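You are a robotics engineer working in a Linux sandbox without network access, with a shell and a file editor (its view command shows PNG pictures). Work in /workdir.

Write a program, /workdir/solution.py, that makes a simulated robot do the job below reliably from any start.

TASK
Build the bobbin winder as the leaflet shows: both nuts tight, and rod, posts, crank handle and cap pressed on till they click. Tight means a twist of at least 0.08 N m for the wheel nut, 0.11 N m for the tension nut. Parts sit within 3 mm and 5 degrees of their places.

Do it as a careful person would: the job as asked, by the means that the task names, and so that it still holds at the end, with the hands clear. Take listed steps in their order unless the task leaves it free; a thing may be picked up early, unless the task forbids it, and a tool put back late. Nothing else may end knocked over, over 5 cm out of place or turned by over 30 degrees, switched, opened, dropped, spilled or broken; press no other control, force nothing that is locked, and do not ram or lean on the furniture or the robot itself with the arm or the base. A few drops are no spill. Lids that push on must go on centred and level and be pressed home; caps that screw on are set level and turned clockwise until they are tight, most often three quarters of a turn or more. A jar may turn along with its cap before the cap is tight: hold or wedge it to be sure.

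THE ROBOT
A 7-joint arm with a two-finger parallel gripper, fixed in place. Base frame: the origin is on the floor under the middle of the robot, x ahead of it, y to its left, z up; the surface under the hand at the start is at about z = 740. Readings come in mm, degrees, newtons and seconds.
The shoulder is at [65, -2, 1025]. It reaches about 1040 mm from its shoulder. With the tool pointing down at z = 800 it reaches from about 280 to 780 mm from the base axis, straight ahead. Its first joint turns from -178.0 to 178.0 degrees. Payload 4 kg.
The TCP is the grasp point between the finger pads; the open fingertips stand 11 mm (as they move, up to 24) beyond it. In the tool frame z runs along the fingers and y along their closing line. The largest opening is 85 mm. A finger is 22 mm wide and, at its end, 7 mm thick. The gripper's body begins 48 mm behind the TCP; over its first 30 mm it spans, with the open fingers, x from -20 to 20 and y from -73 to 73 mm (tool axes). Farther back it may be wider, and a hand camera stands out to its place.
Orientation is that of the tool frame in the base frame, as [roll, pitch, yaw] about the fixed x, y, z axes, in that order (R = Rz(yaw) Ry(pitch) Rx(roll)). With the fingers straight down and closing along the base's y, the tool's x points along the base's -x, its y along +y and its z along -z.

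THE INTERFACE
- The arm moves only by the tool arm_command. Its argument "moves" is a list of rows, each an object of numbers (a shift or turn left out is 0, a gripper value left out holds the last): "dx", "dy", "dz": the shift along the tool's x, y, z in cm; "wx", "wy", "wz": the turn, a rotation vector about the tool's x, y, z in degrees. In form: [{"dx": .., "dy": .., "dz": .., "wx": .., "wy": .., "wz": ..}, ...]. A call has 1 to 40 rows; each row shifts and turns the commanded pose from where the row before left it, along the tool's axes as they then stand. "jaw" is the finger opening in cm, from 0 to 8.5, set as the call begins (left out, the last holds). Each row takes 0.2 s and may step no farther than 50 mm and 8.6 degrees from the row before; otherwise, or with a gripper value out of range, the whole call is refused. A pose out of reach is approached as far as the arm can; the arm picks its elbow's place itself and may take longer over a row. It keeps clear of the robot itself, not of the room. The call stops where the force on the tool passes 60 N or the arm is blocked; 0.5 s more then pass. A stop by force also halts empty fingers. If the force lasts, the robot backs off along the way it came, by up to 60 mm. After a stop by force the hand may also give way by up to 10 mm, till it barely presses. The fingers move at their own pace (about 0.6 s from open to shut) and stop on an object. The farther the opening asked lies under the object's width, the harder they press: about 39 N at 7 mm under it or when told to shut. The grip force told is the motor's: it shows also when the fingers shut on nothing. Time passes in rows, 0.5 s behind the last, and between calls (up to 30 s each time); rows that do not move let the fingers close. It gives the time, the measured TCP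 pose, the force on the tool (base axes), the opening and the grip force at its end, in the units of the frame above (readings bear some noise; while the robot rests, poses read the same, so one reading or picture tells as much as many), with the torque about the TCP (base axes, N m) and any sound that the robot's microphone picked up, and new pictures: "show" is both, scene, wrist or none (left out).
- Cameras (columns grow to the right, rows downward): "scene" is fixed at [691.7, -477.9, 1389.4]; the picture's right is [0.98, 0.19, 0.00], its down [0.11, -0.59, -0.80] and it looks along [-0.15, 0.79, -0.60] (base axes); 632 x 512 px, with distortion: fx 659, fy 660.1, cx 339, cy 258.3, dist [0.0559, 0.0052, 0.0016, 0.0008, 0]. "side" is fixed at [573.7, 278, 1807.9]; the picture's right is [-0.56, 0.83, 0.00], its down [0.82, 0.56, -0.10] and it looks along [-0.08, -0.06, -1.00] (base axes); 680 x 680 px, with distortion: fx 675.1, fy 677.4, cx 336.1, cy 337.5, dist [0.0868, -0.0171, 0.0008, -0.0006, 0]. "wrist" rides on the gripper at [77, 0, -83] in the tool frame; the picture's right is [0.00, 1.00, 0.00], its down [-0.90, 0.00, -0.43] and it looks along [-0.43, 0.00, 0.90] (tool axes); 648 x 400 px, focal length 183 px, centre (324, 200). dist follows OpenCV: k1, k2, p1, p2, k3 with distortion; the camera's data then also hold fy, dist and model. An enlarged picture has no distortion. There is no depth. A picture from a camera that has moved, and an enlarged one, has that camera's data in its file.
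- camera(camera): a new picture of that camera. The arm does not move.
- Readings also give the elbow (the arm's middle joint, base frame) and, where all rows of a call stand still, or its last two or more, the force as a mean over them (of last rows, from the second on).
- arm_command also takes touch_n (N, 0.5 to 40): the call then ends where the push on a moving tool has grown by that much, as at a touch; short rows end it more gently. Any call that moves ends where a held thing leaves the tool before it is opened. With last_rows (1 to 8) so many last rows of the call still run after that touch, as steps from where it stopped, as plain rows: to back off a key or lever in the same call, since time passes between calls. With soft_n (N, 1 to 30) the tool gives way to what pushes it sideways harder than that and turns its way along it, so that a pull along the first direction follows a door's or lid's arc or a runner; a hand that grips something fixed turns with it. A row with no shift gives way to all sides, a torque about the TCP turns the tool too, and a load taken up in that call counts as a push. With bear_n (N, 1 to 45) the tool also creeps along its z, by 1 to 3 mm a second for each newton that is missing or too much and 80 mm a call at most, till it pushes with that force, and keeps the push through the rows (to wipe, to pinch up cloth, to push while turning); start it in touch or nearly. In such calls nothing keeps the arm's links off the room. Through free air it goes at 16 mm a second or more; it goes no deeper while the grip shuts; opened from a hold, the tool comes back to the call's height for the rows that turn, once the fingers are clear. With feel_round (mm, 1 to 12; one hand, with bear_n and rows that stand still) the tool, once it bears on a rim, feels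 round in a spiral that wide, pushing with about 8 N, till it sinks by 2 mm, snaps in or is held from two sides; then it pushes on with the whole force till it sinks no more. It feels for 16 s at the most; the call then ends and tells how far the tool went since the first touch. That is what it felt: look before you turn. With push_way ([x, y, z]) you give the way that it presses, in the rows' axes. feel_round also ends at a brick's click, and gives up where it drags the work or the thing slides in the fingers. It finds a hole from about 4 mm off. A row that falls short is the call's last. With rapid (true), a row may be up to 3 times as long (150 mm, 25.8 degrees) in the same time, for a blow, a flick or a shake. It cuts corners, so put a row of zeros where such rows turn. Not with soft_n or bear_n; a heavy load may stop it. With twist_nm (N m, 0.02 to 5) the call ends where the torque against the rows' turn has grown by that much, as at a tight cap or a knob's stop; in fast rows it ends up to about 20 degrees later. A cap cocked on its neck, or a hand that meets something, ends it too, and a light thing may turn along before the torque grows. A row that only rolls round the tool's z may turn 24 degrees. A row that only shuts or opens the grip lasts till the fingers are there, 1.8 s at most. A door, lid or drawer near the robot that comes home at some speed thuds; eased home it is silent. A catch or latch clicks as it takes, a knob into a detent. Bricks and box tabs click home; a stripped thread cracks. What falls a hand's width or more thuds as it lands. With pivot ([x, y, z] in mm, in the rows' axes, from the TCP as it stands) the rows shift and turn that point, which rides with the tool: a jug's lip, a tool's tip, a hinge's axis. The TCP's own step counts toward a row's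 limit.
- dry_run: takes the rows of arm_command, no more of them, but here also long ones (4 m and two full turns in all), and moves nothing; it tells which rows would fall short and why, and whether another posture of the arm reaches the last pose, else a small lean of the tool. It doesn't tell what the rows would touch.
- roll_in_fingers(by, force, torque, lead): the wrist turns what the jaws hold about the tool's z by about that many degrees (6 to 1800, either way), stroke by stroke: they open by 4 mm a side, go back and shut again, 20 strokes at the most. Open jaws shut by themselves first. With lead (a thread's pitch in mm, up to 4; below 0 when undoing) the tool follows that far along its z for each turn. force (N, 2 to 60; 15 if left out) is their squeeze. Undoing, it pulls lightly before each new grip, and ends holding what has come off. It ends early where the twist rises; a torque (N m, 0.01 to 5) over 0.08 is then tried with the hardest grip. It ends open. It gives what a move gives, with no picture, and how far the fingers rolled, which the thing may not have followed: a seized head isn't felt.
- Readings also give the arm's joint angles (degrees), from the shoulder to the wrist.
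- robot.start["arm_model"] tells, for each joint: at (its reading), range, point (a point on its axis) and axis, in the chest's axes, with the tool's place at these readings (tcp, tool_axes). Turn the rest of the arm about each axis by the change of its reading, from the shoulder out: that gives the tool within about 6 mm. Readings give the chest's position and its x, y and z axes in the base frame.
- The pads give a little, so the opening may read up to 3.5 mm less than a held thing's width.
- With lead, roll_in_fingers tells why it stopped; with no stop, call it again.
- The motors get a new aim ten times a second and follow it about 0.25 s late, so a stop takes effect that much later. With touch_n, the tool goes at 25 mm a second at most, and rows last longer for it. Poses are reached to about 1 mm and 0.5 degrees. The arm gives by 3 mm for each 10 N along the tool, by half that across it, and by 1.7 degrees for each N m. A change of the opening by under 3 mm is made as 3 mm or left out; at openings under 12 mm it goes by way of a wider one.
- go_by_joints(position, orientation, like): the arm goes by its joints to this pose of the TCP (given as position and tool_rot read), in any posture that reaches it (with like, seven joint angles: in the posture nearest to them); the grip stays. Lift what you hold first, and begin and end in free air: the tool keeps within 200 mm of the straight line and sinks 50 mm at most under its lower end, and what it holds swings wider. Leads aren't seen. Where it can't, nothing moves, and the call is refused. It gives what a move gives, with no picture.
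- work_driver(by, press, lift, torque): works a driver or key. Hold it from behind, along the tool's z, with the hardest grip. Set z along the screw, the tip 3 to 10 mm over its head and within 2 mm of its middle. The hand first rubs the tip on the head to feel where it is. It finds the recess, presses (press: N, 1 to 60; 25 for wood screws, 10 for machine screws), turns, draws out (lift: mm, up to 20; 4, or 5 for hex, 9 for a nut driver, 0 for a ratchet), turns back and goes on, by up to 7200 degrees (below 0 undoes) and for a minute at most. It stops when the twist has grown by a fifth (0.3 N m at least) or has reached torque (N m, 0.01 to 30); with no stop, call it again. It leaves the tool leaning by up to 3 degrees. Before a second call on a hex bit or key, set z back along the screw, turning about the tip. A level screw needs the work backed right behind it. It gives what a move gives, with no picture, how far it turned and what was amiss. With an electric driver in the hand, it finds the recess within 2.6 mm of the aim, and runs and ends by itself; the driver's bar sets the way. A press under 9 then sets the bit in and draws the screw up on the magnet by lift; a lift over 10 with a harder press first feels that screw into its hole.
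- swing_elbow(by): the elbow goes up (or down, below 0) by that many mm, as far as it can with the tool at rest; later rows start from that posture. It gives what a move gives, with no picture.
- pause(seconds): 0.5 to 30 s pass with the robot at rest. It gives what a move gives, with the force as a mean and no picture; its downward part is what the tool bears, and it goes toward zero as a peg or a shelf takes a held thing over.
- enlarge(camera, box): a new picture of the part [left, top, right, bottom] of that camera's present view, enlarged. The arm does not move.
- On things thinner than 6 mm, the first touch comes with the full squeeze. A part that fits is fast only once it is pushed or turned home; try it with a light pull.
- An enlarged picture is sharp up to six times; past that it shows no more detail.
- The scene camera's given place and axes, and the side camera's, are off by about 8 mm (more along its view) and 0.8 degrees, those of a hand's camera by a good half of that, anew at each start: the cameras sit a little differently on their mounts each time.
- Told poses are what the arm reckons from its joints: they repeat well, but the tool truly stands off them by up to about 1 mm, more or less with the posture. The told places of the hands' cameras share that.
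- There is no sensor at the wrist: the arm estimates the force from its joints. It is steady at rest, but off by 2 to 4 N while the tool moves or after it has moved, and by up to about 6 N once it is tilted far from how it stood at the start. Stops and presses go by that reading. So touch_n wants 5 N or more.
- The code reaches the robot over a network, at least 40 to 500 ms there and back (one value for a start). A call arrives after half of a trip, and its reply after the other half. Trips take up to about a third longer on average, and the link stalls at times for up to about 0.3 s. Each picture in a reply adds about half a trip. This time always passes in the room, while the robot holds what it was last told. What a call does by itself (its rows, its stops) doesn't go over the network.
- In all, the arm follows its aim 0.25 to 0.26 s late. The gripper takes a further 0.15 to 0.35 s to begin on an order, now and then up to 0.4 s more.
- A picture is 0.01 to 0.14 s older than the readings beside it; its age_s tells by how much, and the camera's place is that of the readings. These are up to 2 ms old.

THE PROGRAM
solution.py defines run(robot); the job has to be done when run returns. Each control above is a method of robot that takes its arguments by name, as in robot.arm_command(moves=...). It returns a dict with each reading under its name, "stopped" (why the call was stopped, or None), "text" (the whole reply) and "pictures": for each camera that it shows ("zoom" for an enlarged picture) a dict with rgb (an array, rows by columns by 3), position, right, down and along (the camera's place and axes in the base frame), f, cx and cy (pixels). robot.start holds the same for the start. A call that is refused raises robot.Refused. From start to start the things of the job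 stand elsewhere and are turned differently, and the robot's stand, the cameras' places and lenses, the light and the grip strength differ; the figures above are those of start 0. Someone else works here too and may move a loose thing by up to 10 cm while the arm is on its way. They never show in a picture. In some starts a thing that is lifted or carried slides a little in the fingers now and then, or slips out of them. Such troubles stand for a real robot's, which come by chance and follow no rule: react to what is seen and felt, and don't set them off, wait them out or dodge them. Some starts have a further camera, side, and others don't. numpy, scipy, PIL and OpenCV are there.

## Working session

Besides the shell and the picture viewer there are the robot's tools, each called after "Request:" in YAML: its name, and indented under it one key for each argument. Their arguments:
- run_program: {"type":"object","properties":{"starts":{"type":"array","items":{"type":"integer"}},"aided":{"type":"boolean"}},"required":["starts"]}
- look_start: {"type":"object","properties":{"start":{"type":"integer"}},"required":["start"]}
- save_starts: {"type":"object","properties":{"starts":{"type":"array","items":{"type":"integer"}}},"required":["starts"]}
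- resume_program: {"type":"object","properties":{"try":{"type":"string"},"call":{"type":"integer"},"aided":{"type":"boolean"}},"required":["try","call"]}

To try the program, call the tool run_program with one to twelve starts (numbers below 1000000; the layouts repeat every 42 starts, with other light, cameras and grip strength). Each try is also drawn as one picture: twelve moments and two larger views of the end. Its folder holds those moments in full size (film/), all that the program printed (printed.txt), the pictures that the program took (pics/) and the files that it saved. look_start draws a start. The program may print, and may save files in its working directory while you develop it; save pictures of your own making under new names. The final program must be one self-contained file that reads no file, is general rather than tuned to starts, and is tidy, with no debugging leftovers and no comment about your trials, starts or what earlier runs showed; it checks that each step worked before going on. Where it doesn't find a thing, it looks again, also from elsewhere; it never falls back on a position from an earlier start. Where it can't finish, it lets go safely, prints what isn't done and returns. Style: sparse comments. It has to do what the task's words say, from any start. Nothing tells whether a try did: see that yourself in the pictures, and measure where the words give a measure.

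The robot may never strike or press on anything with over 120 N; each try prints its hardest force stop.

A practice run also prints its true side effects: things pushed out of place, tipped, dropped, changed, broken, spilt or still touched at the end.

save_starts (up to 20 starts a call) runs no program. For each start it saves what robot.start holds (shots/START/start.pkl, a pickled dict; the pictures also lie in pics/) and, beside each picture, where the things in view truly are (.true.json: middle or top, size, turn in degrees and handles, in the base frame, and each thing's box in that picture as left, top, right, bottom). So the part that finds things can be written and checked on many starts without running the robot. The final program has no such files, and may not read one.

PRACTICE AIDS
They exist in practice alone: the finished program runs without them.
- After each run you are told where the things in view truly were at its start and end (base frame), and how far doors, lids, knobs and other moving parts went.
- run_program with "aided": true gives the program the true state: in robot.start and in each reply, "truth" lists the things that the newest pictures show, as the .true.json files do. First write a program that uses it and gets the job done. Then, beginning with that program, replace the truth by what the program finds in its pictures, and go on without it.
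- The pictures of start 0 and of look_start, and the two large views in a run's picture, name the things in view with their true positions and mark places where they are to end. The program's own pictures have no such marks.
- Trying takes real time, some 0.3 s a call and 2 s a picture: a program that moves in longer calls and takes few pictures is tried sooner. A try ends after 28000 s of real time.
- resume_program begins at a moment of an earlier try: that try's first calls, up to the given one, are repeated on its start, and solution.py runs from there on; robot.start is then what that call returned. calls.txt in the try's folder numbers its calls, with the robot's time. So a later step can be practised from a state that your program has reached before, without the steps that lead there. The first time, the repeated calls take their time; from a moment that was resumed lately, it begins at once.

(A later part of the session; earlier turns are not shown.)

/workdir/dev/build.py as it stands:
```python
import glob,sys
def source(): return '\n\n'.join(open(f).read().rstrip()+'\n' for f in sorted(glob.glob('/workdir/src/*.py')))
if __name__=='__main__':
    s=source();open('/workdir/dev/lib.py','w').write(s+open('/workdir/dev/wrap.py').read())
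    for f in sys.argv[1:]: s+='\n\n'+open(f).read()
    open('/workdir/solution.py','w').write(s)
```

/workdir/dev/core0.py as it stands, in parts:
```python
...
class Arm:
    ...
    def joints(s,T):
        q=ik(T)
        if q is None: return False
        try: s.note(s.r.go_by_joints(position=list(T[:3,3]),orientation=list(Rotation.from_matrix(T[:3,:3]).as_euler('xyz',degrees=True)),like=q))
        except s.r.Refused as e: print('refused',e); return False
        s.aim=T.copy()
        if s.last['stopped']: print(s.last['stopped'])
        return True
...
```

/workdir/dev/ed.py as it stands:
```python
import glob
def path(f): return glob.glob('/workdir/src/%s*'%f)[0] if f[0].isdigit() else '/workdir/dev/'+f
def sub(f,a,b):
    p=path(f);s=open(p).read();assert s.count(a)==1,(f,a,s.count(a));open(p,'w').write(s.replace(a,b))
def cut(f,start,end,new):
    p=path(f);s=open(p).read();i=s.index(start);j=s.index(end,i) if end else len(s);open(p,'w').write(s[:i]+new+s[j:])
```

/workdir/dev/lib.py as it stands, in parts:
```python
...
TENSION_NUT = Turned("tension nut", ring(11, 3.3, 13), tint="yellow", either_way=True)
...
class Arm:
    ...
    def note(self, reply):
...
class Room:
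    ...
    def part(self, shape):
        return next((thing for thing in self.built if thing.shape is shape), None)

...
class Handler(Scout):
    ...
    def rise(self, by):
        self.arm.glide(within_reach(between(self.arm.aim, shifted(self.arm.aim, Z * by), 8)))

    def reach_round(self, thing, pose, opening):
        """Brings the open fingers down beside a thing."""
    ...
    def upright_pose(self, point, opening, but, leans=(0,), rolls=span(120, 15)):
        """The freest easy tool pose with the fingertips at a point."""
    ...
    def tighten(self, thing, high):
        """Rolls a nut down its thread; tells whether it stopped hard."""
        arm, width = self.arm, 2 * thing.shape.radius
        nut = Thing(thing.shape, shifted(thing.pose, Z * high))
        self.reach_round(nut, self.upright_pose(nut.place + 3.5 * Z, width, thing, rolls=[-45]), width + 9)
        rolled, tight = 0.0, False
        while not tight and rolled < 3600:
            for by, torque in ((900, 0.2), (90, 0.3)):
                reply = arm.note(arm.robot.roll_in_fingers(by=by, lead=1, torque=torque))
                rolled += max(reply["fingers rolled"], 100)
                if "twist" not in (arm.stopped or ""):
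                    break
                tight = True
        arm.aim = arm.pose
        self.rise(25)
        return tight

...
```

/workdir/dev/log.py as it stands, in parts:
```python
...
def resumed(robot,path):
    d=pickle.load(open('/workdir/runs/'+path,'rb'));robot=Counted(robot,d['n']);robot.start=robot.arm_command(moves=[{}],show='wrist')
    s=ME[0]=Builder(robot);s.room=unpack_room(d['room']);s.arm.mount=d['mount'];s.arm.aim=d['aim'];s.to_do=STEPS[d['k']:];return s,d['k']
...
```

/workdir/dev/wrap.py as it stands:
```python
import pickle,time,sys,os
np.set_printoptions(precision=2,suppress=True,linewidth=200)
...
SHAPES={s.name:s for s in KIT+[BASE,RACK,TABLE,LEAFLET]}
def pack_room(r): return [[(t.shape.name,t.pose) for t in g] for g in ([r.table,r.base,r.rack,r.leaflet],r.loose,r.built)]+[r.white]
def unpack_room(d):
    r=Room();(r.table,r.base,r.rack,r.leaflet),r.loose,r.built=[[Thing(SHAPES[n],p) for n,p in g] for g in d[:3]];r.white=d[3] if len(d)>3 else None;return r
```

```bash
cd /workdir && cat src/90_job.py src/50_arm.py src/68_steps.py; cat dev/x4.py; cat dev/log.py; cat dev/res.sh
```

```text
# ---------------------------------------------------------------- the job

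class Builder(Handler):
    def __init__(self, robot):
        super().__init__(robot)
        self.troubles = (Setback, robot.Refused, ValueError, cv2.error)
        self.to_do = list(STEPS)

    def bring(self, step):
        room, shape = self.room, step.shape
        goal = Thing(shape, shifted(home_of(step, room).pose, Z * SHORT_OF_HOME[step.finish]))
        things = sorted((thing for thing in room.loose if thing.shape is shape),
                        key=lambda thing: norm(thing.place - goal.place))
        for thing in things:
            for moved in range(4):
                self.inspect(thing)
                plan = plan_part(room, thing, goal, (step.rise - SHORT_OF_HOME[step.finish]) / 3, moved)
                if not plan:
                    break
                self.take(thing, plan)
                if plan.goal is goal:
                    return self.insert(step, plan)
                self.set_down(plan)
                thing = plan.goal
        raise Setback(f"there is no way to take the {shape.name}" if things
                      else f"no {shape.name} is to be seen")

    def secure(self, step, thing, clicked):
        """Presses or screws a part home, and sees that it is there."""
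        firm = not step.finish or step.finish == "press" and clicked
        for _ in range(4):
            high = self.check(thing, step.rise)
            if high is None:
                self.room.built.remove(thing)
                raise Setback(f"the {step.shape.name} is not at its place")
            if firm and high < 2.5:
                return
            if step.finish == "screw":
                firm = self.tighten(thing, high)
            else:
                firm = self.press(thing, high, 52 if step.finish else 10) or firm
        raise Setback(f"the {step.shape.name} would not go home")

    def do(self, step):
        room, clicks = self.room, self.arm.clicks
        if len(room.built) + len(self.to_do) == len(STEPS):
            if step.shape not in self.missing() or self.check(home_of(step, room), step.rise) is None:
                if step.shape is HANDLE:
                    self.turn_crank()
                self.bring(step)
            room.built.append(home_of(step, room))
        self.secure(step, room.built[-1], self.arm.clicks > clicks)
        self.to_do.pop(0)

    def persist(self, action, *arguments):
        """Does something; after a setback frees the hand, looks about anew and tries again."""
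        for attempt in range(6):
            try:
                if attempt and self.room.white is not None:
                    self.withdraw()
                    self.survey()
                return action(*arguments)
            except self.troubles as trouble:
                print(f"Setback: {trouble}.")
        raise Setback("too many setbacks")

    def prepare(self):
        self.find_layout()
        self.calibrate()
        self.survey()

    def build(self):
        try:
            self.persist(self.prepare)
            for step in STEPS:
                self.persist(self.do, step)
            self.persist(self.turn_crank)
            print("The bobbin winder is built.")
        except Setback:
            print("Not done:", ", ".join(step.shape.name for step in self.to_do) or "setting the crank straight")
        finally:
            if self.room.table:
                with contextlib.suppress(*self.troubles):
                    self.withdraw()


def run(robot):
    Builder(robot).build()
# ---------------------------------------------------------------- the arm

SHOULDER = np.array([60.0, 0, 1024.9])
UPPER_ARM, FOREARM, HAND_LENGTH = 420.8, 314.3, 309.5


def pointing_down(yaw):
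    """Tool axes with the fingers down and the camera's side toward this bearing."""
    return turn(Z, yaw) @ np.diag([1.0, -1, -1])


def posture(poses):
    """Joint angles with the elbow up; NaN out of reach."""
    wrist = poses[..., :3, 3] - HAND_LENGTH * poses[..., :3, 2] - SHOULDER
    cosine = ((wrist ** 2).sum(-1) - UPPER_ARM ** 2 - FOREARM ** 2) / (2 * UPPER_ARM * FOREARM)
    elbow = np.arccos(np.where(np.abs(cosine) < 1, cosine, np.nan))
    slew = np.arctan2(wrist[..., 1], wrist[..., 0])
    lift = (np.arctan2(norm(wrist[..., :2], axis=-1), wrist[..., 2])
            - np.arctan2(FOREARM * np.sin(elbow), UPPER_ARM + FOREARM * np.cos(elbow)))
    forearm = turn(Z, np.degrees(slew)) @ turn(Y, np.degrees(np.nan_to_num(lift + elbow)))
    m = np.swapaxes(forearm, -1, -2) @ poses[..., :3, :3] * [-1, -1, 1]
    return np.degrees(np.stack([slew, lift, 0 * slew, elbow, -np.arctan2(m[..., 1, 2], m[..., 0, 2]),
                                np.arccos(np.clip(m[..., 2, 2], -1, 1)),
                                -np.arctan2(m[..., 2, 1], -m[..., 2, 0])], -1))


def tool_axes(joints):
    q = joints.T
    return turn(Z, q[0]) @ turn(Y, q[1] + q[3]) @ turn(Z, -q[4]) @ turn(Y, q[5]) @ turn(Z, 180 - q[6])


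def strain(poses):
    """Near 0 for easy poses, 1 and more near the joints' limits, infinite past them."""
    q = posture(poses)
    slack = np.stack([(q[..., 3] - 16) / 25, (143 - q[..., 3]) / 14, (105 - np.abs(q[..., 4])) / 50,
                      (q[..., 5] - 16) / 20, (111 - q[..., 5]) / 10,
                      (152 - np.abs(q[..., 6])) / 40], -1)
    return np.where((slack > 0).all(-1), (np.clip(1 - slack, 0, 1) ** 2).sum(-1), np.inf)


def within_reach(poses):
    """Poses moved level, toward or away from the robot, till the elbow can bend to them."""
    wrist = poses[..., :3, 3] - HAND_LENGTH * poses[..., :3, 2] - SHOULDER
    level, length = wrist * LEVEL, np.clip(norm(wrist, axis=-1, keepdims=True), 265, 729)
    return shifted(poses, unit(level) * np.sqrt(length ** 2 - wrist[..., 2:] ** 2) - level)


def outward(point):
    return unit((point - SHOULDER) * LEVEL)


def leaning(point, roll, lean):
    """Tool axes at a point: rolled from the easiest turn, with the fingers leaning outward."""
    return turn(np.cross(outward(point), Z), lean) @ pointing_down(bearing(outward(point)) + roll)


def between(a, b, step=30.0, step_turn=8.0, count=1):
    """Poses along the straight way from a, which is left out, to b."""
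    way = b[:3, 3] - a[:3, 3]
    spin = Rotation.from_matrix(a[:3, :3].T @ b[:3, :3]).as_rotvec()
    count = max(count, int(np.ceil(max(norm(way) / step, np.degrees(norm(spin)) / step_turn))))
    shares = np.arange(1, count + 1)[:, None] / count
    return frame(a[:3, 3] + shares * way, a[:3, :3] @ Rotation.from_rotvec(shares * spin).as_matrix())


def sweep(a, b, bow=0.0, step=42.0, step_turn=7.5):
    """Poses from a, which is left out, round the robot to b, drawn in midway by the bow."""
    start, end = posture(a), posture(b)
    if np.isnan(start + end).any():
        return between(a, b, step, step_turn)
    near, far = a[:3, 3] - SHOULDER, b[:3, 3] - SHOULDER
    slew = wrap(bearing(far) - bearing(near))
    way = turn(Z, -slew) @ far - near

    def along(shares):
        s = shares[:, None]
        places = near + s * way - bow * np.sin(np.pi * s) * outward(a[:3, 3])
        places = SHOULDER + (turn(Z, slew * shares) @ places[..., None])[..., 0]
        return within_reach(frame(places, tool_axes(start + s * (end - start))))

    shares = np.linspace(0, 1, 61)
    poses = along(shares)
    turns = Rotation.from_matrix(poses[:, :3, :3])
    lengths = np.maximum(norm(np.diff(poses[:, :3, 3], axis=0), axis=1) / step,
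                         np.degrees((turns[:-1].inv() * turns[1:]).magnitude()) / step_turn)
    gone = np.append(0, np.cumsum(lengths + 1e-9))
    return along(np.interp(np.linspace(0, gone[-1], int(gone[-1]) + 2)[1:], gone, shares))


class Arm:
    """The robot's controls, with the commanded pose (aim) kept beside the measured one."""

    def __init__(self, robot):
        self.robot, self.mount, self.clicks = robot, np.eye(4), 0
        self.note(robot.start)
        self.aim = self.pose
        picture = robot.start["pictures"]["wrist"]
        self.focal, self.centre = picture["f"], np.array([picture["cx"], picture["cy"]], float)
        self.size = np.array(picture["rgb"].shape[1::-1])

    def note(self, reply):
        rotation = Rotation.from_euler("xyz", reply["tool_rot"], degrees=True)
        self.pose = frame(reply["position"], rotation.as_matrix())
        self.joints, self.opening = np.array(reply["joint angles"]), reply["grip_width"]
        self.force, self.squeeze = np.array(reply["ft_force"]), reply["gripper_force"]
        self.stopped, self.text, self.at_rest = reply["stopped"], reply["text"], False
        self.clicks += any(line.startswith("heard") and ("snap" in line or "click" in line)
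                           for line in self.text.splitlines())
        return reply

    def follow(self, poses, **options):
        """Goes through these poses, a row each; tells whether it got to the last."""
        for first in range(0, len(poses), 40):
            way = np.array([self.aim, *poses[first:first + 40]])
            rows = []
            for a, b in zip(way, way[1:]):
                step = inv(a) @ b
                spin = Rotation.from_matrix(step[:3, :3]).as_rotvec(degrees=True)
                rows.append(dict(zip(("dx", "dy", "dz", "wx", "wy", "wz"),
                                     map(float, (*step[:3, 3] / 10, *spin)))))
            self.note(self.robot.arm_command(moves=rows, **options))
            self.aim = way[-1]
            if "out of reach" in self.text:
                self.aim = self.pose
                return False
            if self.stopped:
                fine = np.vstack([between(a, b, 0.1, 0.1) for a, b in zip(way, way[1:])])
                self.aim = fine[norm((fine - self.pose) * [20, 20, 20, 1], axis=(1, 2)).argmin()]
                return False
        return True

    def glide(self, poses, **options):
        """Follows poses through free air, where the measured pose tells how the aim has drifted."""
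        if not self.follow(poses, **options):
            raise Setback(self.stopped or "a pose was out of reach")
        self.aim = between(self.aim, self.pose, count=3)[0]

    def line(self, pose, step=30.0, **options):
        return self.follow(between(self.aim, pose, step), **options)

    def shift(self, by, step=30.0, **options):
        return self.line(shifted(self.aim, by), step, **options)

    def jaw(self, opening):
        self.note(self.robot.arm_command(moves=[{}], jaw=float(np.clip(opening, 0, WIDE_OPEN)) / 10))

    def go_by_joints(self, pose):
        like = posture(pose)
        euler = Rotation.from_matrix(pose[:3, :3]).as_euler("xyz", degrees=True)
        try:
            self.note(self.robot.go_by_joints(
                position=pose[:3, 3].tolist(), orientation=euler.tolist(),
                like=(self.joints if np.isnan(like).any() else like).tolist()))
        except self.robot.Refused:
            return False
        self.aim = self.pose if self.stopped else pose
        return not self.stopped

    def rest(self):
        if not self.at_rest:
            self.note(self.robot.pause(seconds=0.8))
        self.at_rest = True

    def picture(self, middle=None, zoom=1.0):
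        self.rest()
        if zoom <= 1:
            shot = self.robot.camera(camera="wrist")["pictures"]["wrist"]
        else:
            half = self.size / (2 * min(zoom, 6))
            middle = np.clip(middle, half, self.size - half)
            box = [round(v) for v in (*(middle - half), *(middle + half))]
            shot = self.robot.enlarge(camera="wrist", box=box)["pictures"]["zoom"]
        told = camera_pose(shot)
        self.pose = told @ inv(LENS)
        return View(shot["rgb"], told @ self.mount, shot["f"], (shot["cx"] - 0.5, shot["cy"] - 0.5),
                    hand_solids(self.pose, self.opening))

    def blank(self, pose):
        """The view from a pose of the tool, without its picture."""
        return View(np.empty((*self.size[::-1], 0)), pose @ LENS @ self.mount, self.focal, self.centre,
                    hand_solids(pose, WIDE_OPEN))

    def look(self, point, radius):
        """An enlarged picture of a ball round this point."""
        pixels = self.blank(self.pose).project(point + radius * unit(grid(*[(-1, 0, 1)] * 3)))
        low, high = pixels.min(0), pixels.max(0)
        return self.picture((low + high) / 2, (self.size / (high - low)).min())

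    def panorama(self, points, zoom=4):
        """The whole picture, pieced together from enlarged ones where it shows these points."""
        whole = self.picture()
        rgb = cv2.resize(whole.rgb, None, fx=zoom, fy=zoom)
        (width, height), tile = self.size, self.size // zoom
        pixels = whole.project(points[whole.shows(points)])
        for column, row in np.unique(pixels // tile, axis=0).astype(int):
            sharp = self.picture((np.array([column, row]) + 0.5) * tile, zoom).rgb
            piece = rgb[row * height:(row + 1) * height, column * width:(column + 1) * width]
            sharp = cv2.resize(sharp, (width, height)).astype(np.float32)
            gain = (cv2.blur(piece.astype(np.float32), (91, 91)) + 2) / (cv2.blur(sharp, (91, 91)) + 2)
            piece[:] = np.clip(sharp * gain + 0.5, 0, 255)
        centre = zoom * (whole.centre + 0.5) - 0.5
        return Panorama(rgb, whole.pose, zoom * whole.focal, centre, whole.blinds)


def camera_pose(shot):
    u, _, vt = np.linalg.svd(np.column_stack([shot["right"], shot["down"], shot["along"]]))
    return frame(shot["position"], u @ vt)
# ---------------------------------------------------------------- the leaflet's steps

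# A part ends at a height over a place on the base, and first meets its mate a rise above that.
Step = namedtuple("Step", "shape at height rise finish", defaults=[None])
STEPS = [
    Step(COLLAR, AXLE_AT, 0, 48.5),
    Step(COLLAR, SPINDLE_AT, 0, 29.6),
    Step(WHEEL, AXLE_AT, 10, 38.5),
    Step(SPINDLE, SPINDLE_AT, 10, 19.6),
    Step(WHEEL_NUT, AXLE_AT, 37.5, 11, "screw"),
    Step(HANDLE, CRANK * LEVEL, CRANK[2], 14, "press"),
    Step(DISC, STUD_AT, 7.5, 39.1),
    Step(DISC, STUD_AT, 12.5, 34.1),
    Step(SPRING, STUD_AT, 17.3, 29.3),
    Step(TENSION_NUT, STUD_AT, 33.5, 13.1, "screw"),
    Step(GUIDE, GUIDE_AT, -12, 12, "press"),
    Step(RED_POST, RED_POST_AT, -12, 12, "press"),
    Step(ROD, ROD_AT, -12, 12, "press"),
    Step(SEAT, ROD_AT, 6, 78),
    Step(SPOOL, ROD_AT, 15, 69),
    Step(CAP, ROD_AT, 73, 11, "press"),
    Step(BOBBIN, PEGS_AT[0], 0, 12),
    Step(BOBBIN, PEGS_AT[1], 0, 12),
    Step(BOBBIN, SPINDLE_AT, 46, 12)]
SHORT_OF_HOME = {None: 0.0, "press": 1.5, "screw": 6.2}  # where a part comes to rest by itself


def home_of(step, room):
    carrier = room.part(WHEEL) if step.shape is HANDLE else room.base
    return Thing(step.shape, carrier.pose @ frame(step.at + Z * step.height))
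def run(robot):
    s,k=resumed(robot,'039_start42/state10.pkl');a=s.arm
    for sh in (TENSION_NUT,):
        t=s.room.part(sh);w=2*sh.radius
        def yaw(): return [(x.get('turn') or x.get('yaw') or x) for x in a.robot.camera(camera='wrist')['truth'] if x['name']==sh.name]
        s.reach_round(t,s.upright_pose(t.place+3.5*Z,w,t,rolls=[0]),w+9)
        def series(by,n):
            out=[a.note(a.robot.arm_command(moves=[{'wz':by},{},{},{},{}]))['moment'][2] for i in range(n)];print(by,out,'open',a.opening,a.squeeze,'q7',a.joints[6],'yaw',yaw())
        series(3,4);series(-3,4);a.jaw(0);series(0,1);series(3,10);series(-3,12);series(3,14)
        a.aim=a.pose;a.jaw(w+9);s.rise(100)
import traceback
LOG=[];NPIC=[0];ME=[None]
def log(*a):
    s=' '.join(('%.2f'%x if isinstance(x,(float,np.floating)) else str(x)) for x in a)
    with open('log.txt','a') as f: f.write('%d %.0f %s\n'%(ME[0].arm.robot.n,ME[0].arm.robot.t,s))
def dbg(views,things,tag):
    ims=[]
    for v in views:
        k=300/len(v.rgb);im=cv2.resize(v.rgb[:,:,::-1],(300,300),interpolation=cv2.INTER_CUBIC if k>1 else cv2.INTER_AREA);im=np.clip(im*(210/max(np.percentile(im,97),30)),0,255).astype('uint8')
        for t,c in zip(things,((0,255,0),(0,0,255))):
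            for u in Trace(t.shape,t.pose,v,step=float(round(t.shape.reach/6))).pixels: cv2.circle(im,tuple(int(round(((x+.5)*k-.5)*16)) for x in u),10,c,-1,cv2.LINE_AA,4)
        ims.append(im)
    cv2.imwrite('d%04d_%s.jpg'%(ME[0].arm.robot.n,tag),np.hstack(ims))
class Counted:
    def __init__(s,r,n=0): s.r=r;s.n=n;s.t=r.start.get('t',0);s.start=r.start;s.Refused=r.Refused
    def __getattr__(s,k):
        def f(**kw):
            s.n+=1;r=getattr(s.r,k)(**kw);s.t=r.get('t',s.t)
            h=[l for l in r['text'].split('\n') if l.startswith('heard') or 'out of reach' in l]
            if k=='roll_in_fingers': log('   roll',kw,r.get('fingers rolled'),np.array(r['position']),r['joint angles'][6],r['stopped'],h)
            elif r['stopped'] or h: log('   stop',k,(r['stopped'] or '').split(';')[0].replace('the force on the tool changed by as much as was asked','touch'),h,np.array(r.get('ft_force')))
            return r
        return f
def hook(cls,name,after=None,before=None):
    old=getattr(cls,name)
    def f(s,*a,**k):
        b=before(s,*a,**k) if before else None
        r=old(s,*a,**k)
        if after: after(s,r,b,*a,**k)
        return r
    setattr(cls,name,f)
GS=[]
_gi=Guess.__init__
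def gi(s,shape,pose,views,*a,**k): _gi(s,shape,pose,views,*a,**k);GS.append((s,views));del GS[:-40]
Guess.__init__=gi
def gbest(shape): return max((g for g in GS if g[0].shape is shape and g[1] is GS[-1][1]),key=lambda g:g[0].score)
_ins=Scout.inspect
def ins(s,t,*a):
    m=t.middle
    try: return _ins(s,t,*a)
    finally:
        c=[g for g in GS if g[0].pose is t.pose] or [g for g in GS[-1:] if g[0].shape is t.shape]
        if c: g,v=c[0];log(' inspect',t.shape.name,g.middle.round(),'moved',g.middle-m,'tilt',round(angle(g.axis,Z)),'a',g.agreement);dbg(v,[g],'see')
hook(Scout,'examine',lambda s,r,b,sp:log('examine',sp.mean(0).round(),len(sp),[(t.shape.name,round(angle(t.axis,Z)),round(float(t.agreement),2)) for t in s.room.loose[b:]]),lambda s,sp:len(s.room.loose))
Scout.inspect=ins
hook(Handler,'take',lambda s,r,b,t,p:log('  took',s.width,s.arm.opening,s.arm.squeeze),lambda s,t,p:log('  plan',p.cost,'tilts',round(angle(p.take.pose[:3,2],-Z)),round(angle(p.leave.pose[:3,2],-Z)),'w',p.width,p.take.opening,p.leave.opening,'drop',p.take.drop,p.leave.drop,'held',(inv(p.leave.pose)@p.goal.pose)[:3,3],'q',posture(p.take.pose).round(),posture(p.leave.pose).round()))
def rg(s,r,b,*a):
    T=s.arm.pose;sh=s.held.shape;mid=lambda p:carry(p,Z*sh.height/2);G=[g for g,v in GS if v is GS[-1][1]];v=GS[-1][1]
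    f=lambda g:'%s %.1fdeg s%d a%.2f%s'%(mid(inv(T)@g.pose)-mid(b),np.degrees(np.cross(b[:3,2],(inv(T)@g.pose)[:3,2])[1]),g.score,g.agreement,' SLID'*int(norm(g.pose-G[0].pose)>.3 and norm(T@s.held.pose-g.pose)<1e-3))
    log('  held',' | '.join(map(f,G)));dbg(v,[Thing(sh,T@s.held.pose)],'held');HELD[s.arm.robot.n]=(sh.name,b,s.held.pose,s.arm.opening,s.first_fit);pickle.dump(HELD,open('held.pkl','wb'))
HELD={}
hook(Handler,'gauge',rg,lambda s,*a:s.held.pose)
hook(Handler,'gauge_by_touch',lambda s,r,b,e:log('  bytouch',e,r))
hook(Scout,'refit_base',lambda s,r,b:log('  refit'))
_mb=Room.move_base
def mb(s,p): log('  base',carry(p-s.base.pose,AXLE_AT),carry(p-s.base.pose,ROD_AT));_mb(s,p)
Room.move_base=mb
_ag=agreement;AG=[0]
def agreement(*a): AG[0]=_ag(*a);return AG[0]
hook(Scout,'glance_at_base',lambda s,r,b:log('  glance',AG[0]))
hook(Handler,'lower',lambda s,r,b,p,*a:log('  lower',a,s.arm.pose[:3,3]-p[:3,3],'F',s.arm.force-b),lambda s,*a:s.arm.force)
def ck(s,r,b,t,*a,**k): g,v=gbest(t.shape);log(' check',t.shape.name,r,g.place-t.place,'a',g.agreement,*(['yaw',wrap(bearing(g.pose[:3,0])-bearing(s.room.base.pose[:3,0]))] if t.shape is WHEEL else []));dbg(v,[g],'check')
hook(Handler,'check',ck)
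hook(Scout,'search',lambda s,r,b,*a,**k:log('survey missing',[x.name for x in s.missing()],[(t.shape.name,round(angle(t.axis,Z))) for t in s.room.loose if t.axis[2]<.9],'cpu',time.process_time()))
def state(s,step):
    pickle.dump(dict(room=pack_room(s.room),mount=a.mount,aim=a.aim,k=k,n=a.robot.n),open('state%02d%s.pkl'%(k,'_%d'%a.robot.n if os.path.exists('state%02d.pkl'%k) else ''),'wb'))
hook(Builder,'do',None,state)
def pan(s,r,b,*a):
    if DUMP: pickle.dump(dict(room=pack_room(s.room),mount=s.arm.mount,pan=[pack(v) for v in r]),open('survey%d.pkl'%s.arm.robot.n,'wb'))
DUMP=True
hook(Scout,'panoramas',pan)
def resumed(robot,path):
    d=pickle.load(open('/workdir/runs/'+path,'rb'));robot=Counted(robot,d['n']);robot.start=robot.arm_command(moves=[{}],show='wrist')
    s=ME[0]=Builder(robot);s.room=unpack_room(d['room']);s.arm.mount=d['mount'];s.arm.aim=d['aim'];s.to_do=STEPS[d['k']:];return s,d['k']
_print=print
def print(*a): log('PRINT',*a,traceback.format_exc() if sys.exc_info()[0] in (ValueError,cv2.error) else '');_print(ME[0].arm.robot.n,*a)
#!/bin/bash
# res.sh RUN K [extra python]: builds a resume program and prints the call number
cd /workdir
cat > dev/x3.py <<F
def run(robot):
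    s,k=resumed(robot,'$1/state$2.pkl')
    try:
        $3
        for st in STEPS[k:${4:-19}]: s.persist(s.do,st)
    except Exception: log(traceback.format_exc());print(traceback.format_exc()[-200:])
F
python3 dev/build.py dev/wrap.py dev/log.py dev/x3.py
python3 -c "import pickle;print(pickle.load(open('runs/$1/state$2.pkl','rb'))['n'])"
```

```bash
cd /workdir && for d in runs/039_start{13,14,42,43}; do echo $d; grep -h "roll" $d/log.txt | cut -c1-330; done
```

```text
runs/039_start13
292 434    roll {'by': 900, 'lead': 1, 'torque': 0.2} 870.00 [555.8 280.3 832.4] -169.80 None []
293 507    roll {'by': 900, 'lead': 1, 'torque': 0.2} 900.00 [555.7 280.7 830.4] -170.40 None []
294 556    roll {'by': 900, 'lead': 1, 'torque': 0.2} 373.00 [556.1 280.3 829.5] -36.80 the twist at the wrist rose to the torque asked for []
295 568    roll {'by': 90, 'lead': 1, 'torque': 0.3} 1.00 [555.8 280.5 829.5] -37.70 the twist at the wrist rose to the torque asked for []
502 974    roll {'by': 900, 'lead': 1, 'torque': 0.2} 890.00 [489.6 132.7 827.6] -175.00 None []
503 1045    roll {'by': 900, 'lead': 1, 'torque': 0.2} 900.00 [489.6 132.8 826.7] -175.40 None []
504 1092    roll {'by': 900, 'lead': 1, 'torque': 0.2} 373.00 [489.6 132.4 826.2] -41.70 the twist at the wrist rose to the torque asked for []
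505 1104    roll {'by': 90, 'lead': 1, 'torque': 0.3} 2.00 [489.5 132.5 826.3] -49.70 the twist at the wrist rose to the torque asked for []
runs/039_start14
302 468    roll {'by': 900, 'lead': 1, 'torque': 0.2} 880.00 [ 492.3 -284.2  830.2] -167.60 None []
303 541    roll {'by': 900, 'lead': 1, 'torque': 0.2} 900.00 [ 492.7 -283.   828.6] -167.70 None []
304 589    roll {'by': 900, 'lead': 1, 'torque': 0.2} 361.00 [ 492.3 -283.8  828. ] -21.90 the twist at the wrist rose to the torque asked for []
305 601    roll {'by': 90, 'lead': 1, 'torque': 0.3} 1.00 [ 492.2 -283.5  828. ] -22.60 the twist at the wrist rose to the torque asked for []
504 984    roll {'by': 900, 'lead': 1, 'torque': 0.2} 900.00 [ 417.6 -140.4  827.3] -173.60 None []
505 1055    roll {'by': 900, 'lead': 1, 'torque': 0.2} 890.00 [ 417.4 -140.6  825.1] -164.40 None []
506 1103    roll {'by': 900, 'lead': 1, 'torque': 0.2} 373.00 [ 417.6 -140.7  824.8] -31.90 the twist at the wrist rose to the torque asked for []
507 1114    roll {'by': 90, 'lead': 1, 'torque': 0.3} 2.00 [ 417.5 -141.   824.9] -40.90 the twist at the wrist rose to the torque asked for []
runs/039_start42
296 478    roll {'by': 900, 'lead': 1, 'torque': 0.2} 870.00 [576.7 206.  832. ] -168.10 None []
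297 538    roll {'by': 900, 'lead': 1, 'torque': 0.2} 720.00 [576.9 206.4 830.8] -168.70 None []
298 601    roll {'by': 900, 'lead': 1, 'torque': 0.2} 553.00 [576.6 206.4 829.9] -39.50 the twist at the wrist rose to the torque asked for []
299 613    roll {'by': 90, 'lead': 1, 'torque': 0.3} 1.00 [577.  206.3 830. ] -40.00 the twist at the wrist rose to the torque asked for []
534 1104    roll {'by': 900, 'lead': 1, 'torque': 0.2} 880.00 [432.2 278.2 826.7] -170.30 None []
535 1175    roll {'by': 900, 'lead': 1, 'torque': 0.2} 900.00 [432.3 278.2 825.5] -170.20 None []
536 1224    roll {'by': 900, 'lead': 1, 'torque': 0.2} 373.00 [432.  277.8 824.3] -46.00 the twist at the wrist rose to the torque asked for []
537 1235    roll {'by': 90, 'lead': 1, 'torque': 0.3} 2.00 [431.8 278.1 824.4] -52.20 the twist at the wrist rose to the torque asked for []
runs/039_start43
290 428    roll {'by': 900, 'lead': 1, 'torque': 0.2} 880.00 [ 191.3 -463.3  831.3] -160.50 None []
291 500    roll {'by': 900, 'lead': 1, 'torque': 0.2} 900.00 [ 191.5 -462.9  830.6] -160.60 None []
292 549    roll {'by': 900, 'lead': 1, 'torque': 0.2} 360.00 [ 191.3 -462.7  830.3] -14.90 the twist at the wrist rose to the torque asked for []
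293 561    roll {'by': 90, 'lead': 1, 'torque': 0.3} 1.00 [ 191.3 -462.9  830.4] -16.00 the twist at the wrist rose to the torque asked for []
521 1011    roll {'by': 900, 'lead': 1, 'torque': 0.2} 900.00 [ 265.1 -318.7  826.9] -169.30 None []
522 1085    roll {'by': 900, 'lead': 1, 'torque': 0.2} 900.00 [ 264.9 -319.1  825.5] -168.50 None []
523 1148    roll {'by': 900, 'lead': 1, 'torque': 0.2} 335.00 [ 264.8 -318.9  825. ] -122.80 the twist at the wrist rose to the torque asked for []
524 1179    roll {'by': 90, 'lead': 1, 'torque': 0.3} 2.00 [ 265.  -319.2  825.1] -129.50 the twist at the wrist rose to the torque asked for []
```

```bash
cd /workdir && cat > dev/x4.py <<'F'
def run(robot):
    s,k=resumed(robot,'039_start42/state10.pkl');a=s.arm
    for sh in (TENSION_NUT,):
        t=s.room.part(sh);w=2*sh.radius
        def yaw(): return [(x.get('turn') or x.get('yaw') or x) for x in a.robot.camera(camera='wrist')['truth'] if x['name']==sh.name]
        s.reach_round(t,s.upright_pose(t.place+3.5*Z,w,t,rolls=[-45]),w+9)
        print('yaw',yaw())
        for tq in (0.1,0.12,0.15,0.2,0.3,0.3,0.3,0.35,0.35,0.4):
            r=a.note(a.robot.roll_in_fingers(by=90,lead=1,torque=tq));print(tq,r['fingers rolled'],a.joints[6],a.stopped,yaw(),[l for l in r['text'].split('\n') if l.startswith('heard')])
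        a.aim=a.pose;s.rise(100)
F
python3 dev/build.py dev/wrap.py dev/log.py dev/x4.py
```

```text
(no output)
```

Request:
resume_program:
  try: "039_start42"
  call: 544
  aided: true

```text
start 42: the program ran to its end; ended at 1389 s after 25 calls; force stops 0; side effects: none; picture: runs/043_start42/film.png
truly, at the start (base frame, mm): winder base middle [506.0, 265.0, 775.0], turned -44.0 degrees; brass collar middle [433.0, 618.0, 745.0], turned -44.0 degrees; brass collar middle [261.0, 555.0, 745.0], turned -46.0 degrees; drive wheel middle [676.0, 40.0, 753.0], turned 147.0 degrees; tyred spindle middle [672.0, 332.0, 764.0], turned -86.0 degrees; tension disc middle [250.0, 371.0, 766.0], turned -45.0 degrees; tension disc middle [291.0, 330.0, 766.0], turned -45.0 degrees; tension spring middle [480.0, 605.0, 748.0], turned 88.0 degrees; spool seat middle [815.0, 108.0, 744.0], turned 121.0 degrees; large spool middle [465.0, 104.0, 769.0], turned 38.0 degrees; metal bobbin middle [552.0, 455.0, 745.0], turned -151.0 degrees; metal bobbin middle [401.0, 223.0, 745.0], turned 117.0 degrees; metal bobbin middle [501.0, 513.0, 745.0], turned -55.0 degrees; wheel nut middle [221.0, 514.0, 746.0], turned 57.0 degrees; crank handle middle [843.0, 28.0, 748.0], turned 40.0 degrees; tension nut middle [167.0, 379.0, 746.0], turned -67.0 degrees
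truly, at the end (base frame, mm): winder base middle [506.0, 265.0, 775.0], turned -44.0 degrees; brass collar middle [533.0, 249.0, 767.0], turned -96.0 degrees; drive wheel middle [577.0, 206.0, 785.0], turned -47.0 degrees; tyred spindle middle [533.0, 249.0, 796.0], turned -130.0 degrees; tension disc middle [431.0, 278.0, 777.0], turned -143.0 degrees; tension disc middle [432.0, 279.0, 772.0], turned -127.0 degrees; tension spring middle [432.0, 279.0, 788.0], turned 21.0 degrees; spool seat middle [815.0, 108.0, 744.0], turned 121.0 degrees; large spool middle [465.0, 104.0, 769.0], turned 38.0 degrees; metal bobbin middle [552.0, 455.0, 745.0], turned -151.0 degrees; metal bobbin middle [401.0, 223.0, 745.0], turned 117.0 degrees; metal bobbin middle [501.0, 513.0, 745.0], turned -55.0 degrees; wheel nut middle [577.0, 206.0, 806.0], turned -86.0 degrees; crank handle middle [603.0, 178.0, 800.0], turned -80.0 degrees; tension nut middle [432.0, 278.0, 802.0], turned -144.0 degrees; spool rod middle [373.0, 576.0, 792.0], turned -45.0 degrees
548 yaw [-135.0]
550 0.1 2.0 -46.4 the twist at the wrist rose to the torque asked for [-128.0] []
552 0.12 1.0 -46.8 the twist at the wrist rose to the torque asked for [-128.0] []
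554 0.15 2.0 -48.5 the twist at the wrist rose to the torque asked for [-130.0] []
556 0.2 1.0 -51.1 the twist at the wrist rose to the torque asked for [-134.0] []
558 0.3 2.0 -54.7 the twist at the wrist rose to the torque asked for [-138.0] []
560 0.3 2.0 -57.9 the twist at the wrist rose to the torque asked for [-141.0] []
562 0.3 2.0 -58.9 the twist at the wrist rose to the torque asked for [-141.0] []
564 0.35 1.0 -60.1 the twist at the wrist rose to the torque asked for [-142.0] []
566 0.35 43.0 -97.5 the twist at the wrist rose to the torque asked for [-143.0] []
568 0.4 90.0 -170.5 None [-144.0] []
```

```bash
cd /workdir && for d in runs/03[2489]_start*; do [ -f $d/log.txt ] && echo $d $(grep -h "took" $d/log.txt | awk '{print $NF}' | sort -n | tail -1) $(grep -h "roll {'by': 90," $d/log.txt | awk '{print $10}' | tr '\n' ' '); done
cd dev && python3 - <<'F'
from ed import *
sub('80',"for by, torque in ((900, 0.2), (90, 0.3)):","for by, torque in [(900, 0.2)] + 3 * [(60, 0.3)]:")
F
```

```text
runs/032_start1 33.20 2.00
runs/032_start2 36.50 1.00 1.00
runs/032_start3 32.30 11.00 2.00
runs/032_start4 44.10 2.00 11.00
runs/032_start5 33.50 1.00 11.00
runs/032_start6 36.20 2.00 1.00
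runs/034_start10 35.10 22.00 1.00
runs/034_start12 35.10 1.00 2.00
runs/034_start16 37.10 1.00 2.00
runs/034_start17 37.60 1.00 1.00
runs/034_start18 40.60 1.00 2.00
runs/034_start7 36.10 1.00 2.00
runs/038_start48 33.80 1.00 2.00
runs/038_start50 42.40 1.00 1.00
runs/038_start55 36.30 2.00 2.00
runs/038_start61 37.30 2.00 8.00
runs/038_start9 41.50 1.00 2.00
runs/039_start13 43.40 1.00 2.00
runs/039_start14 38.30 1.00 2.00
runs/039_start15 42.10 2.00 1.00
runs/039_start19 29.40 2.00
runs/039_start42 37.20 1.00 2.00
runs/039_start43 33.20 1.00 2.00
runs/039_start44 36.60 2.00 2.00
runs/039_start45 38.20 1.00 2.00
runs/039_start46 34.00 1.00
runs/039_start47 38.30 1.00 11.00
runs/039_start53 40.20 2.00 11.00
runs/039_start56 43.40 2.00 1.00
```

```bash
cd /workdir && awk 'length>108{print FILENAME": "FNR": "length}' src/*.py; cat dev/drop.py dev/x2.py dev/wrap.py dev/build.py
```

```text
src/20_shapes.py: 67: 110
src/65_planner.py: 67: 109
src/75_survey.py: 46: 109
src/75_survey.py: 96: 112
src/75_survey.py: 171: 110
src/80_handling.py: 159: 109
src/90_job.py: 80: 113
RNG=[None];PEND=[False];NDROP=[0]
def arm_drop(s,r,b,t,p):
    if RNG[0] is None: RNG[0]=np.random.default_rng(int(abs(s.room.base.place).sum()*100))
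    PEND[0]=RNG[0].random()<.3
hook(Handler,'take',arm_drop)
_gl=Arm.glide
def gl(s,poses,**o):
    if PEND[0] and ME[0].held and norm((poses[-1]-s.aim)[:2,3])>60:
        PEND[0]=False;k=int(RNG[0].random()*(len(poses)-3))
        if k: _gl(s,poses[:k])
        log('DROP',ME[0].held.shape.name,carry(s.pose,ME[0].held.middle).round(),k,len(poses))
        s.follow(poses[k:k+3],jaw=(s.opening+8)/10);s.rest();ME[0].held=None;raise Setback('test drop')
    return _gl(s,poses,**o)
Arm.glide=gl
_p2=print
def print(*a): (log('PRINT',*a) if 'test drop' in a[0] else _p2(*a))
def run(robot):
    s=ME[0]=Builder(Counted(robot))
    try: s.build()
    except Exception: log(traceback.format_exc());print(traceback.format_exc()[-200:])
import pickle,time,sys,os
np.set_printoptions(precision=2,suppress=True,linewidth=200)
def pack(v): return dict(png=np.frombuffer(v.packed,np.uint8),pose=v.pose,focal=v.focal,centre=v.centre,blinds=[(b.pose,b.half) for b in v.blinds])
def unpack(d): return Panorama(cv2.imdecode(d['png'],1),d['pose'],d['focal'],d['centre'],[Solid(*b) for b in d['blinds']])
SHAPES={s.name:s for s in KIT+[BASE,RACK,TABLE,LEAFLET]}
def pack_room(r): return [[(t.shape.name,t.pose) for t in g] for g in ([r.table,r.base,r.rack,r.leaflet],r.loose,r.built)]+[r.white]
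def unpack_room(d):
    r=Room();(r.table,r.base,r.rack,r.leaflet),r.loose,r.built=[[Thing(SHAPES[n],p) for n,p in g] for g in d[:3]];r.white=d[3] if len(d)>3 else None;return r
import glob,sys
def source(): return '\n\n'.join(open(f).read().rstrip()+'\n' for f in sorted(glob.glob('/workdir/src/*.py')))
if __name__=='__main__':
    s=source();open('/workdir/dev/lib.py','w').write(s+open('/workdir/dev/wrap.py').read())
    for f in sys.argv[1:]: s+='\n\n'+open(f).read()
    open('/workdir/solution.py','w').write(s)
```

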